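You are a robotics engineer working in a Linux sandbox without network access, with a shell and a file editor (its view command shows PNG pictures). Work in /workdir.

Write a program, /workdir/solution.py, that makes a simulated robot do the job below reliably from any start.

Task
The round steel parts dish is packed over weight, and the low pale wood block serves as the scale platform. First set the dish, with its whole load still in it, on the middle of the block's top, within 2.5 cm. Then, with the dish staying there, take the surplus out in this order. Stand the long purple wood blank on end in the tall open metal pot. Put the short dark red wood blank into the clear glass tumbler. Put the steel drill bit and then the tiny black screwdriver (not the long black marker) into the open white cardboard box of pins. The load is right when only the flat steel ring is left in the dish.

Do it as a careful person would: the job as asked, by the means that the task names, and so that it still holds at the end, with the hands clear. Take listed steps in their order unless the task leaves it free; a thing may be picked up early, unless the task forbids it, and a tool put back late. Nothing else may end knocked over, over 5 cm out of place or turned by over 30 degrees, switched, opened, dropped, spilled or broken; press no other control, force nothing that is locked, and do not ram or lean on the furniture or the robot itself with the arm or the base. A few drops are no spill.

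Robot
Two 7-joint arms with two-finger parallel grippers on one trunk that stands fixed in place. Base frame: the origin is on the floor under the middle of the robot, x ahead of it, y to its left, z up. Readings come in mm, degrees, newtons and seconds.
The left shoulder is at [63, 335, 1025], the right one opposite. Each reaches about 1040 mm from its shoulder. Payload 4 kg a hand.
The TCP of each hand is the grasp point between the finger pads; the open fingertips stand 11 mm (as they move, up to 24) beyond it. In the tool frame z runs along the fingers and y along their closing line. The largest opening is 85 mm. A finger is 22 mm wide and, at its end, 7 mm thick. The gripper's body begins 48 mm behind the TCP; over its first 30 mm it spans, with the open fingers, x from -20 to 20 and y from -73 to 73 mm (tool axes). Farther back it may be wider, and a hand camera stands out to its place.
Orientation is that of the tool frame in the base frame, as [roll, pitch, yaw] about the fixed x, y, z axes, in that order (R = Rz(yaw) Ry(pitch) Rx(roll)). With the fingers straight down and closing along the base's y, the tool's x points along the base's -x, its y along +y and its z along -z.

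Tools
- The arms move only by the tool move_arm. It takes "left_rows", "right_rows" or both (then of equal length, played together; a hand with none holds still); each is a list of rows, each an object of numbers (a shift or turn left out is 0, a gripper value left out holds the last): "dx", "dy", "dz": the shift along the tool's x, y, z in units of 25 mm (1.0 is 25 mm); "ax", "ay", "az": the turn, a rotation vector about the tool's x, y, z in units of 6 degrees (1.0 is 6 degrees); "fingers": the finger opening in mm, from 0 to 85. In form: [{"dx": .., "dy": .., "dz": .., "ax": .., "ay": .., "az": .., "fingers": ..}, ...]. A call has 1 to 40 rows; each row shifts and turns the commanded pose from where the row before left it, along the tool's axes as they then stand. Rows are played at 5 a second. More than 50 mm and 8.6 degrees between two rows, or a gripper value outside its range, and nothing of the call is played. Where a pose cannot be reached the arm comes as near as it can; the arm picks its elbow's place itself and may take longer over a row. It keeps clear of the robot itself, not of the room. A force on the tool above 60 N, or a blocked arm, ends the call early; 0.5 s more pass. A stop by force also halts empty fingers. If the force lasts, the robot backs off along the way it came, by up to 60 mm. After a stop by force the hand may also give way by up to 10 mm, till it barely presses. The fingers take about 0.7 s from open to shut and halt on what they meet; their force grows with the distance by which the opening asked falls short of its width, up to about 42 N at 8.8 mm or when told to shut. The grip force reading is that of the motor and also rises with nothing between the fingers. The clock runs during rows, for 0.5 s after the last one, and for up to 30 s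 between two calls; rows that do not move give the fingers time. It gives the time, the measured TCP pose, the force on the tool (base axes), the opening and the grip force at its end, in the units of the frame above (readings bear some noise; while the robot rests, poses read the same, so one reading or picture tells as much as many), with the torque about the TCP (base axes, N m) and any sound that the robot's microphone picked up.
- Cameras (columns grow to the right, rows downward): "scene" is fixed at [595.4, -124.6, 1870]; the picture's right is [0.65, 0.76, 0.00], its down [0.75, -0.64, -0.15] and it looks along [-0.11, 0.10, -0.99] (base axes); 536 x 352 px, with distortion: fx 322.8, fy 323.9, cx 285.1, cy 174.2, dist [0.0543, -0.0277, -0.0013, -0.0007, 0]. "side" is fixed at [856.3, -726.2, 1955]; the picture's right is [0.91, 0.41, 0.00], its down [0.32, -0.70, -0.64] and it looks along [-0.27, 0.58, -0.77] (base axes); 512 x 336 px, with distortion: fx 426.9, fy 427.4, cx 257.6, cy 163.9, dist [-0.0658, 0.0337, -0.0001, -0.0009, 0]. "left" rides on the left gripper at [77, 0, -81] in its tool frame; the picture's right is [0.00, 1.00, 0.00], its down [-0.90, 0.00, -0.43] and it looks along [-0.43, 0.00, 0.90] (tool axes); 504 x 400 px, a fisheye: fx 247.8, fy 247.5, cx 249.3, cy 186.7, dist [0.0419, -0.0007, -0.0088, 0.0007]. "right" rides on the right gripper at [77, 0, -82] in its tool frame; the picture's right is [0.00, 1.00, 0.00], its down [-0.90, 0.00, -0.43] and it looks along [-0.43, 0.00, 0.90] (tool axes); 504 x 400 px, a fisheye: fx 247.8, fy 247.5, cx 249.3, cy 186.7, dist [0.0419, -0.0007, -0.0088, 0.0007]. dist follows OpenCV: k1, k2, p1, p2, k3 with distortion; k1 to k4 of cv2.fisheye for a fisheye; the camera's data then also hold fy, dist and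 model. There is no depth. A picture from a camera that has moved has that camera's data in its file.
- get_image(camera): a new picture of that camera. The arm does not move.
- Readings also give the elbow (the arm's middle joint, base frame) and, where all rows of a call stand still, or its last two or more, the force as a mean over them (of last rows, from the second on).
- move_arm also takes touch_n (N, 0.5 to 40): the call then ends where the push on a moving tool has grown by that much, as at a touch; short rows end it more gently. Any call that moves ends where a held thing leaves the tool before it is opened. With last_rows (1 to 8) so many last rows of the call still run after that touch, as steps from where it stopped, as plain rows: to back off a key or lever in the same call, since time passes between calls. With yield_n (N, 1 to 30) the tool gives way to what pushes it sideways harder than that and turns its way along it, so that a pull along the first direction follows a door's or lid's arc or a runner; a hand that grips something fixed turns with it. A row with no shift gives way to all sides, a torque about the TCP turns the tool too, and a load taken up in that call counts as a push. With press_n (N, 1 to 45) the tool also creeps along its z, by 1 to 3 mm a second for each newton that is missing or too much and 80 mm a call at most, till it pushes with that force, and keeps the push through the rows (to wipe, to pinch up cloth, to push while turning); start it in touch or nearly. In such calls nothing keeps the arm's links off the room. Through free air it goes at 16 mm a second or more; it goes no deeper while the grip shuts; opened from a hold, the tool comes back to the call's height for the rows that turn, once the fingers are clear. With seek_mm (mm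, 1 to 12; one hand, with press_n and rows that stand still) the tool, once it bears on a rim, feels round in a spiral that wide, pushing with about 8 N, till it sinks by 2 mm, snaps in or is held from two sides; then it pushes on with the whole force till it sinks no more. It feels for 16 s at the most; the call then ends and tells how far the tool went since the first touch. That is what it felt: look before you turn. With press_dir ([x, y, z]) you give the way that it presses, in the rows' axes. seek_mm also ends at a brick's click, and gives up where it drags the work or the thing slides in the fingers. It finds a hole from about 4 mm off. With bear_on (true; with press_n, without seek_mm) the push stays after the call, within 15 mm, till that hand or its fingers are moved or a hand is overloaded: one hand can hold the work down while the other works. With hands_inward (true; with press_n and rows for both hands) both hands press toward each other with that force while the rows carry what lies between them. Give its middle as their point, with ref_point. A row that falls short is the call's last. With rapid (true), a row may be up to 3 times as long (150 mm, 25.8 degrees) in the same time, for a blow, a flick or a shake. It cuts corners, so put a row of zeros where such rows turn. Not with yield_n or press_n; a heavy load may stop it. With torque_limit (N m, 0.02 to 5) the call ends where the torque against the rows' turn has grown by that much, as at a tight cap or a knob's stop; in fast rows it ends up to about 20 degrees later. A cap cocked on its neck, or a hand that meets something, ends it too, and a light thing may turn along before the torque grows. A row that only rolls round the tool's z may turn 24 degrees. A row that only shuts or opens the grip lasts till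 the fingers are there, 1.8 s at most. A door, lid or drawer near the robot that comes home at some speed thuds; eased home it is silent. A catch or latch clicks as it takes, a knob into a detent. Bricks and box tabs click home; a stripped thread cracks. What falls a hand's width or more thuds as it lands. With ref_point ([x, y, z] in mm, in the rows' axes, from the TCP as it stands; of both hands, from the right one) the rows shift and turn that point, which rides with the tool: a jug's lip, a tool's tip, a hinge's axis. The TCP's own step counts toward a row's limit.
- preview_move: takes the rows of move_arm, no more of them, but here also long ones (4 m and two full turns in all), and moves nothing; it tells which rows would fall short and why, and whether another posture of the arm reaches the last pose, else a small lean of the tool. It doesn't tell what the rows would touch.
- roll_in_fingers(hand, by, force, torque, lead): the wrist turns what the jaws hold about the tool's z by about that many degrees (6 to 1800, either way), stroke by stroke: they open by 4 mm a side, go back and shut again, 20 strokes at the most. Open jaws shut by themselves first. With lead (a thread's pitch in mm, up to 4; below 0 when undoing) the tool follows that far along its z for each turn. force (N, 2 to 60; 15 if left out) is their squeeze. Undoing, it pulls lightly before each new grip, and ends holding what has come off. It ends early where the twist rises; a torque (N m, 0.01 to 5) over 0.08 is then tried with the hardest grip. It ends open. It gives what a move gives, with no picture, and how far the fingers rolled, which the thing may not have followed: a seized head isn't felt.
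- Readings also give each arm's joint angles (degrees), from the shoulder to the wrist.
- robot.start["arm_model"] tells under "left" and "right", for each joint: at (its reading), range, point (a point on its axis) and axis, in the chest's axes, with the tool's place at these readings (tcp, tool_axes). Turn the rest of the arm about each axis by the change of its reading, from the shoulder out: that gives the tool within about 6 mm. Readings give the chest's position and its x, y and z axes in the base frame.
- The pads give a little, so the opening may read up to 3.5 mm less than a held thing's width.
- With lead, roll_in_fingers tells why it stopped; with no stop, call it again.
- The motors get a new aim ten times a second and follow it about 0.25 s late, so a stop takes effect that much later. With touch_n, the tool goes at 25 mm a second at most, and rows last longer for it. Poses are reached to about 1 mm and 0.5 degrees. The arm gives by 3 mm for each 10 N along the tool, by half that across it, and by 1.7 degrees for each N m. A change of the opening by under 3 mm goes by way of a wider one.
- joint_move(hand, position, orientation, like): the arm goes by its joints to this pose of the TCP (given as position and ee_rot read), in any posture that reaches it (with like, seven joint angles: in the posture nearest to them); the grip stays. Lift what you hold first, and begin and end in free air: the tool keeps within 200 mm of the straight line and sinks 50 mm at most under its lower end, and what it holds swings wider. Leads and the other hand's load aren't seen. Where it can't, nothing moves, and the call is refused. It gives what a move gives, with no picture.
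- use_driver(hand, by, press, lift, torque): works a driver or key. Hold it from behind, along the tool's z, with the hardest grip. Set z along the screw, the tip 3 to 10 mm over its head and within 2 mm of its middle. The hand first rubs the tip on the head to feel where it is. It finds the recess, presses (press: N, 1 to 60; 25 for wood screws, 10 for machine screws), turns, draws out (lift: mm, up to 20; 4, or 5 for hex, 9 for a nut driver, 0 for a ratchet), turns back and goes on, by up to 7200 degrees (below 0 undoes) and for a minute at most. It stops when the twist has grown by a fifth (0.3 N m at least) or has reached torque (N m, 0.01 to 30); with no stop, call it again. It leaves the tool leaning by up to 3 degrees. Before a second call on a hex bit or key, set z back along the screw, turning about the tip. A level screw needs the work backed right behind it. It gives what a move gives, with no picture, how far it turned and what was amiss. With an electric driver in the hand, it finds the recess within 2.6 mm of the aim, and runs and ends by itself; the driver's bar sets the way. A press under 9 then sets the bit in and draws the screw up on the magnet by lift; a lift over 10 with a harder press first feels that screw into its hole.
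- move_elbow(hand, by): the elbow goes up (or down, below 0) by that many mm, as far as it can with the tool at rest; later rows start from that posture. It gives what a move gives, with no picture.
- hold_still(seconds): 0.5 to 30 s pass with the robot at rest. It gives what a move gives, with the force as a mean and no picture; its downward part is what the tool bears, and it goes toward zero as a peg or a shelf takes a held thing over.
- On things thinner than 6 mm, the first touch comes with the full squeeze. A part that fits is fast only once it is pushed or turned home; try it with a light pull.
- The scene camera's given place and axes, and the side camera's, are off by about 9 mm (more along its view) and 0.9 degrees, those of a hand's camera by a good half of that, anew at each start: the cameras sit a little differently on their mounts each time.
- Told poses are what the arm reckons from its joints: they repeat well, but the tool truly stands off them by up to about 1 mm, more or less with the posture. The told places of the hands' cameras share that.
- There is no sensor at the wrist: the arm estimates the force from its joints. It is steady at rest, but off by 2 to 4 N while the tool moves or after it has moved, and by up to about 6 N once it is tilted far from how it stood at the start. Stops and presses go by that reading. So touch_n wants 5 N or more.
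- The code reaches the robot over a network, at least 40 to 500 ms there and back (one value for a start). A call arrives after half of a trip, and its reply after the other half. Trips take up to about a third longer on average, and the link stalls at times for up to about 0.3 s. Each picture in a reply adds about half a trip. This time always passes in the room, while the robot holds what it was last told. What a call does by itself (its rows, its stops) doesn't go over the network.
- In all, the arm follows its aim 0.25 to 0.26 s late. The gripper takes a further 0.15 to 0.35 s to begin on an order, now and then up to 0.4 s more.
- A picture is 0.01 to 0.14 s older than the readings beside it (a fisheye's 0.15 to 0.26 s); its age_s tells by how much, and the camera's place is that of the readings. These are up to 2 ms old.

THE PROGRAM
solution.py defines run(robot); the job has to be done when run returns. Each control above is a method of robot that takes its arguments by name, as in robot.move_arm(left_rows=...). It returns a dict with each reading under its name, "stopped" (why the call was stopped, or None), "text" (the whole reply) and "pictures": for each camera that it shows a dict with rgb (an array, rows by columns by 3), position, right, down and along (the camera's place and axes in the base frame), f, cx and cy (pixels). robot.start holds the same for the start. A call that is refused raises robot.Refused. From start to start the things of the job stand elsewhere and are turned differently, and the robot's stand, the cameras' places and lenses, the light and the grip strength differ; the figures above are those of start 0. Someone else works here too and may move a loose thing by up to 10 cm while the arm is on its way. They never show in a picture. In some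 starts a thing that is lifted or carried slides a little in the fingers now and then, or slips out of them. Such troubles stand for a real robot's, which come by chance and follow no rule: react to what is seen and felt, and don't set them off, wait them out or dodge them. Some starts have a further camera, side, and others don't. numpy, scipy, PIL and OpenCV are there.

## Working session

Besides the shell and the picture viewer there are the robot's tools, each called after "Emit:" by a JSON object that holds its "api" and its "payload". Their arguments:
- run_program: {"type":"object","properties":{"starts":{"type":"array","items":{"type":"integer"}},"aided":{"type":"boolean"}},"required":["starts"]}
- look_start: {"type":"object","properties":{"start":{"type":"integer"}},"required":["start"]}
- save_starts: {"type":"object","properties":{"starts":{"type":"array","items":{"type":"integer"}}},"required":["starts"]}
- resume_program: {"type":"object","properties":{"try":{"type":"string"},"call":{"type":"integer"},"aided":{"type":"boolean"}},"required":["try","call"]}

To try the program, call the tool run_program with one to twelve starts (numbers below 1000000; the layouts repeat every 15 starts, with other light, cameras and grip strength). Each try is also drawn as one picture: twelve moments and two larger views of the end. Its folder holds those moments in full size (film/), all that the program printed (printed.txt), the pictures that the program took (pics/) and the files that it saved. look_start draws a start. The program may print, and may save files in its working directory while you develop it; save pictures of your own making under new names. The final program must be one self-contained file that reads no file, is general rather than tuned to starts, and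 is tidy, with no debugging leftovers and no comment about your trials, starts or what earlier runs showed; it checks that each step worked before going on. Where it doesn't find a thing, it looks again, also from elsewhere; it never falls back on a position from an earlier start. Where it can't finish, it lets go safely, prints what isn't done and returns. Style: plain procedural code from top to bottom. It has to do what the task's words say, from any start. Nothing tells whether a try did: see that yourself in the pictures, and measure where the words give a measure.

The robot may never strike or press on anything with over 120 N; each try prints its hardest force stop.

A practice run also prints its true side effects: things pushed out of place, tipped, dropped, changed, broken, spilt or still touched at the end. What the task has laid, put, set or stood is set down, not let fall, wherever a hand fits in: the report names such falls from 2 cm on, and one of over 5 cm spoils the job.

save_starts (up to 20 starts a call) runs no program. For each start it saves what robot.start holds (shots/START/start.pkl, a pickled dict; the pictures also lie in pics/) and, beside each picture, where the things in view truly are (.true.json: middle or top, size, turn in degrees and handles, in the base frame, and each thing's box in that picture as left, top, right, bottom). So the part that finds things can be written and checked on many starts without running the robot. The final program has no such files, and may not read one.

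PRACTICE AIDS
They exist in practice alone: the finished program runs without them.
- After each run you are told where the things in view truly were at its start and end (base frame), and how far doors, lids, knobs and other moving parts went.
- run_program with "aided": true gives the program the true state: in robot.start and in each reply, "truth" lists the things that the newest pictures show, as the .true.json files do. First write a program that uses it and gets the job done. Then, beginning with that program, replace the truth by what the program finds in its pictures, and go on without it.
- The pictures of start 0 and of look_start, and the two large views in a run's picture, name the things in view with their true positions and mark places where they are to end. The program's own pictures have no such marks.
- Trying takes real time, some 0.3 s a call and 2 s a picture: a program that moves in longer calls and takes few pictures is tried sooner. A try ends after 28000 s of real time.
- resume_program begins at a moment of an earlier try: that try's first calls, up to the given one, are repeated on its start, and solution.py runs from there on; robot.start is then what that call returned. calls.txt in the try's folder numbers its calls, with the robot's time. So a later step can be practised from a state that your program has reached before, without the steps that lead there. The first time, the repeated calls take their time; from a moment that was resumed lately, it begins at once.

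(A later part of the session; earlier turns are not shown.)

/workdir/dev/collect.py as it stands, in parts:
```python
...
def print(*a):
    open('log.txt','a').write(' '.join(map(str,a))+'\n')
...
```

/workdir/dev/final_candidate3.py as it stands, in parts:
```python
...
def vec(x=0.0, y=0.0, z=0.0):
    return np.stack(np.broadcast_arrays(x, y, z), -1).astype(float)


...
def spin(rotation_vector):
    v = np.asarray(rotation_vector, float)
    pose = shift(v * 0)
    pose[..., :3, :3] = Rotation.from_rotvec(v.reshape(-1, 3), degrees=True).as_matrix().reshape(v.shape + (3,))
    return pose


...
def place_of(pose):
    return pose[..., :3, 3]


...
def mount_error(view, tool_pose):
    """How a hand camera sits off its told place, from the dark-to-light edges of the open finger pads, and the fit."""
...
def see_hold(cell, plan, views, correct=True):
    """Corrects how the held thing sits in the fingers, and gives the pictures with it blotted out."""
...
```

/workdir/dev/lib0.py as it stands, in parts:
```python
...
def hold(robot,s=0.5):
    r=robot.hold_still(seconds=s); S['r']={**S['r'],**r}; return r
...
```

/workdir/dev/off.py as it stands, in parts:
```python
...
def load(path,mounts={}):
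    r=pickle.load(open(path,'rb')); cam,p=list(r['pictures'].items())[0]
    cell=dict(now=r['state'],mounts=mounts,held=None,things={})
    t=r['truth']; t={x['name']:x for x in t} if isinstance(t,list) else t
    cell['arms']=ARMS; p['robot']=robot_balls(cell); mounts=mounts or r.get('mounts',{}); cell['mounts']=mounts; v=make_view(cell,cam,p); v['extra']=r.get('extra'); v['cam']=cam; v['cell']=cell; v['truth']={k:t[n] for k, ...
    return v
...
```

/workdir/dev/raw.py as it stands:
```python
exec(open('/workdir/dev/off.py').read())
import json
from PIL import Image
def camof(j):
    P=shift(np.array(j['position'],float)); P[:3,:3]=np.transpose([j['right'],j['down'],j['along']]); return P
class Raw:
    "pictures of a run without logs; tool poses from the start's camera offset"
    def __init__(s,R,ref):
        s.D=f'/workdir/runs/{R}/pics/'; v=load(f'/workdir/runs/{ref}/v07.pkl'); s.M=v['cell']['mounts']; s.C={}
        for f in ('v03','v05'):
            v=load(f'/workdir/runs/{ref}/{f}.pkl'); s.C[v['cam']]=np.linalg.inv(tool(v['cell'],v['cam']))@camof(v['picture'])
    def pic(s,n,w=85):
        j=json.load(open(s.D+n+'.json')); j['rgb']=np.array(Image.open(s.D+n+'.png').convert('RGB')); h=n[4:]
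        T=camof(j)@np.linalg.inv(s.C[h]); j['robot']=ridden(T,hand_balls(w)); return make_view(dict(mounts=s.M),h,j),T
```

View /tmp/a.png

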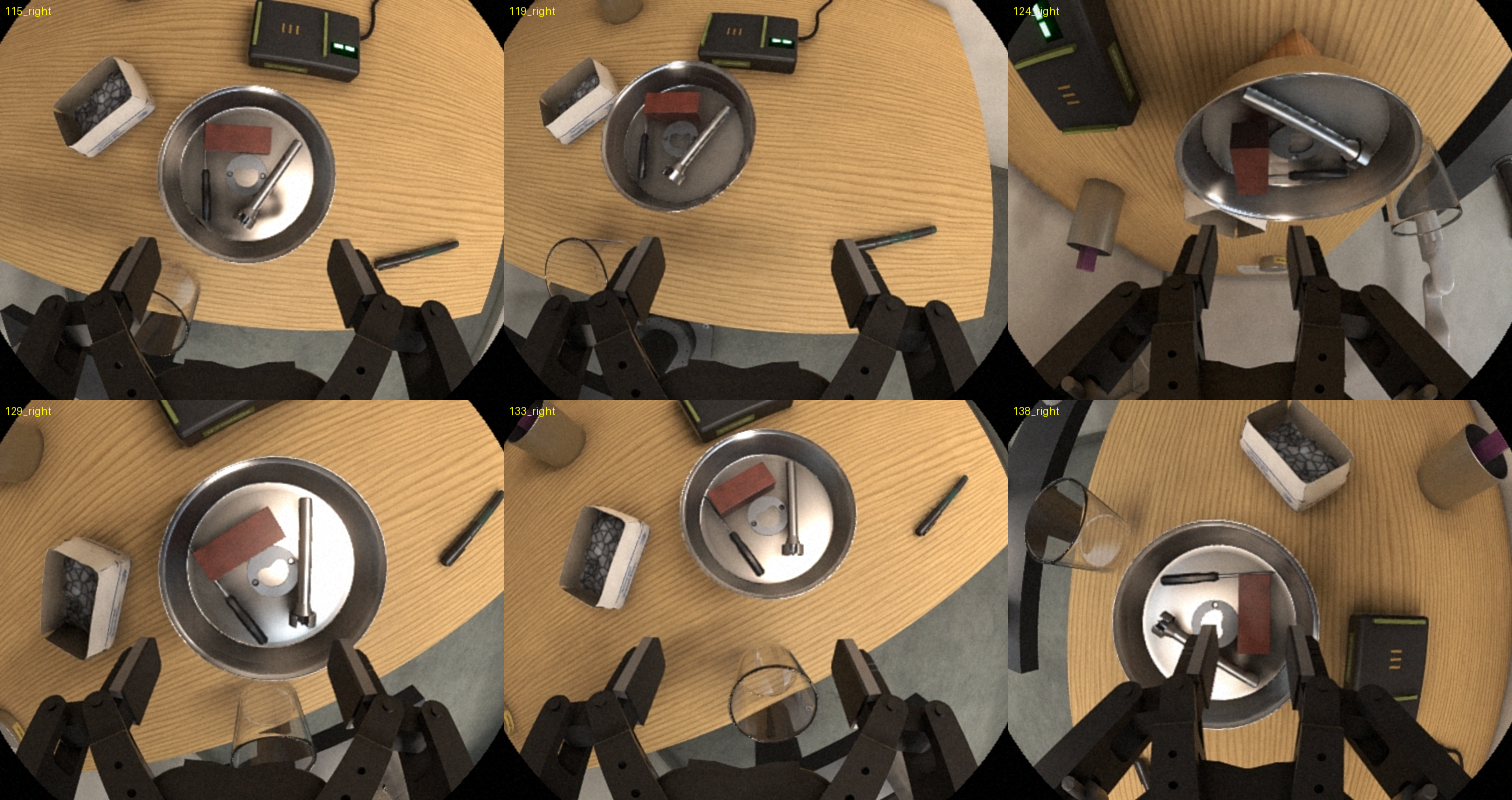

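```bash
cd /workdir && cat > dev/h5.py <<'EOF'
exec(open('/workdir/dev/raw.py').read())
ref=Raw('021_start111','022_start111')
H0=load('/workdir/runs/022_start111/v11.pkl')['extra']['held']['right'][1]
for R in sorted(glob.glob('/workdir/runs/02[78]_*')):
    ns=sorted(os.path.basename(f)[:-4] for f in glob.glob(R+'/pics/*.png'))[4:]
    k=[i for i,n in enumerate(ns) if 'scene' in n][2]; three=ns[k+1:k+4]; h=three[0][4:]
    r=Raw.__new__(Raw); r.D=R+'/pics/'; r.C=ref.C; r.M={}
    sv=[n for n in ns if n.endswith(h)][:2]; (a,_),(b,T)=r.pic(sv[0]),r.pic(sv[1])
    r.M={h:mount_error(dict(b,grey=(a['grey']+b['grey'])/2),T)[0]}
    v,T=r.pic(three[0],4)
    first=max((H0,spin(vec(z=180))@H0),key=lambda H:(T@H)[2,2]); first=first.copy(); first[:3,3]=(0,np.sign(first[1,3])*60.5,43); hold=first; out=[]
    for n in three:
        v,T=r.pic(n,4); c=dict(held='dish',busy=h,hold=hold,now={h+'_position':place_of(T),h+'_ee_rot':Rotation.from_matrix(T[:3,:3]).as_euler('xyz',degrees=True)})
        see_hold(c,dict(hold=first),[v]); hold=c['hold']; out.append('%4.0f mm %2.0f deg'%(hold[2,3]-43,np.degrees(np.arccos((T@hold)[2,2]))))
    print(R[-8:],h,' | '.join(out),flush=True)
EOF
timeout 500 python3 dev/h5.py; md5sum solution.py dev/final_candidate3.py; grep -n "open(\|truth\|pickle\|start [0-9]\|TODO\|print(" solution.py; python3 - <<'EOF'
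import ast,re
s=open('/workdir/solution.py').read(); t=ast.parse(s)
names=[n.name for n in t.body if isinstance(n,ast.FunctionDef)]+[x.id for n in t.body if isinstance(n,ast.Assign) for x in n.targets]
print('unused:',[n for n in names if len(re.findall(r'\b'+n+r'\b',s))<2],'max line',max(map(len,s.split('\n'))))
EOF
```

```text
start122 right   -2 mm  1 deg |   -1 mm  1 deg |   -1 mm  2 deg
start123 right   -0 mm nan deg |   -0 mm  0 deg |    0 mm  1 deg
start124 right   -1 mm  0 deg |   -1 mm nan deg |   -1 mm  0 deg
start125 right    1 mm  1 deg |    1 mm  0 deg |    1 mm  1 deg
start126 right   -0 mm  0 deg |    0 mm  1 deg |    0 mm  1 deg
start127 right    0 mm  1 deg |    2 mm  1 deg |    3 mm  1 deg
start128 right   -0 mm  1 deg |    0 mm  1 deg |    0 mm  1 deg
start129 right    1 mm  1 deg |    1 mm  2 deg |    1 mm  2 deg
start130 right    1 mm  2 deg |    1 mm  2 deg |    1 mm  1 deg
start131 right    0 mm nan deg |    1 mm  2 deg |    0 mm  2 deg
start132 right   -1 mm  0 deg |   -1 mm  1 deg |   -1 mm  1 deg
start133 right    1 mm  1 deg |    1 mm  1 deg |    1 mm  1 deg
start134 right   -1 mm  0 deg |   -2 mm nan deg |   -1 mm  1 deg
start135 right   -0 mm  2 deg |   -1 mm  1 deg |   -1 mm  1 deg
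start136 right   -2 mm  1 deg |   -1 mm nan deg |   -1 mm  1 deg
start137 right   -0 mm  0 deg |    0 mm  1 deg |   -0 mm  1 deg
start138 right   -1 mm  0 deg |   -1 mm  1 deg |    0 mm  2 deg
start139 right   -0 mm  1 deg |    0 mm  1 deg |    1 mm  1 deg
start140 right    0 mm nan deg |    0 mm  1 deg |    0 mm  1 deg
start141 right   -1 mm  0 deg |    3 mm  1 deg |    7 mm  2 deg
start142 right   -1 mm  0 deg |    3 mm  1 deg |    4 mm  1 deg
start143 right   -1 mm  1 deg |   -1 mm  1 deg |   -1 mm  0 deg
start144 right   -0 mm nan deg |    4 mm  3 deg |    4 mm  2 deg
start145 right   -0 mm  1 deg |    3 mm  1 deg |    4 mm nan deg
a7360b27ed335fc3efcba6bad6766c05  solution.py
a7360b27ed335fc3efcba6bad6766c05  dev/final_candidate3.py
1322:    print("Not done: " + "; ".join(faults) if faults else "Done: only the ring is left in the dish on the block.")
unused: ['run'] max line 120/workdir/dev/h5.py:14: RuntimeWarning: invalid value encountered in arccos
  see_hold(c,dict(hold=first),[v]); hold=c['hold']; out.append('%4.0f mm %2.0f deg'%(hold[2,3]-43,np.degrees(np.arccos((T@hold)[2,2]))))
```

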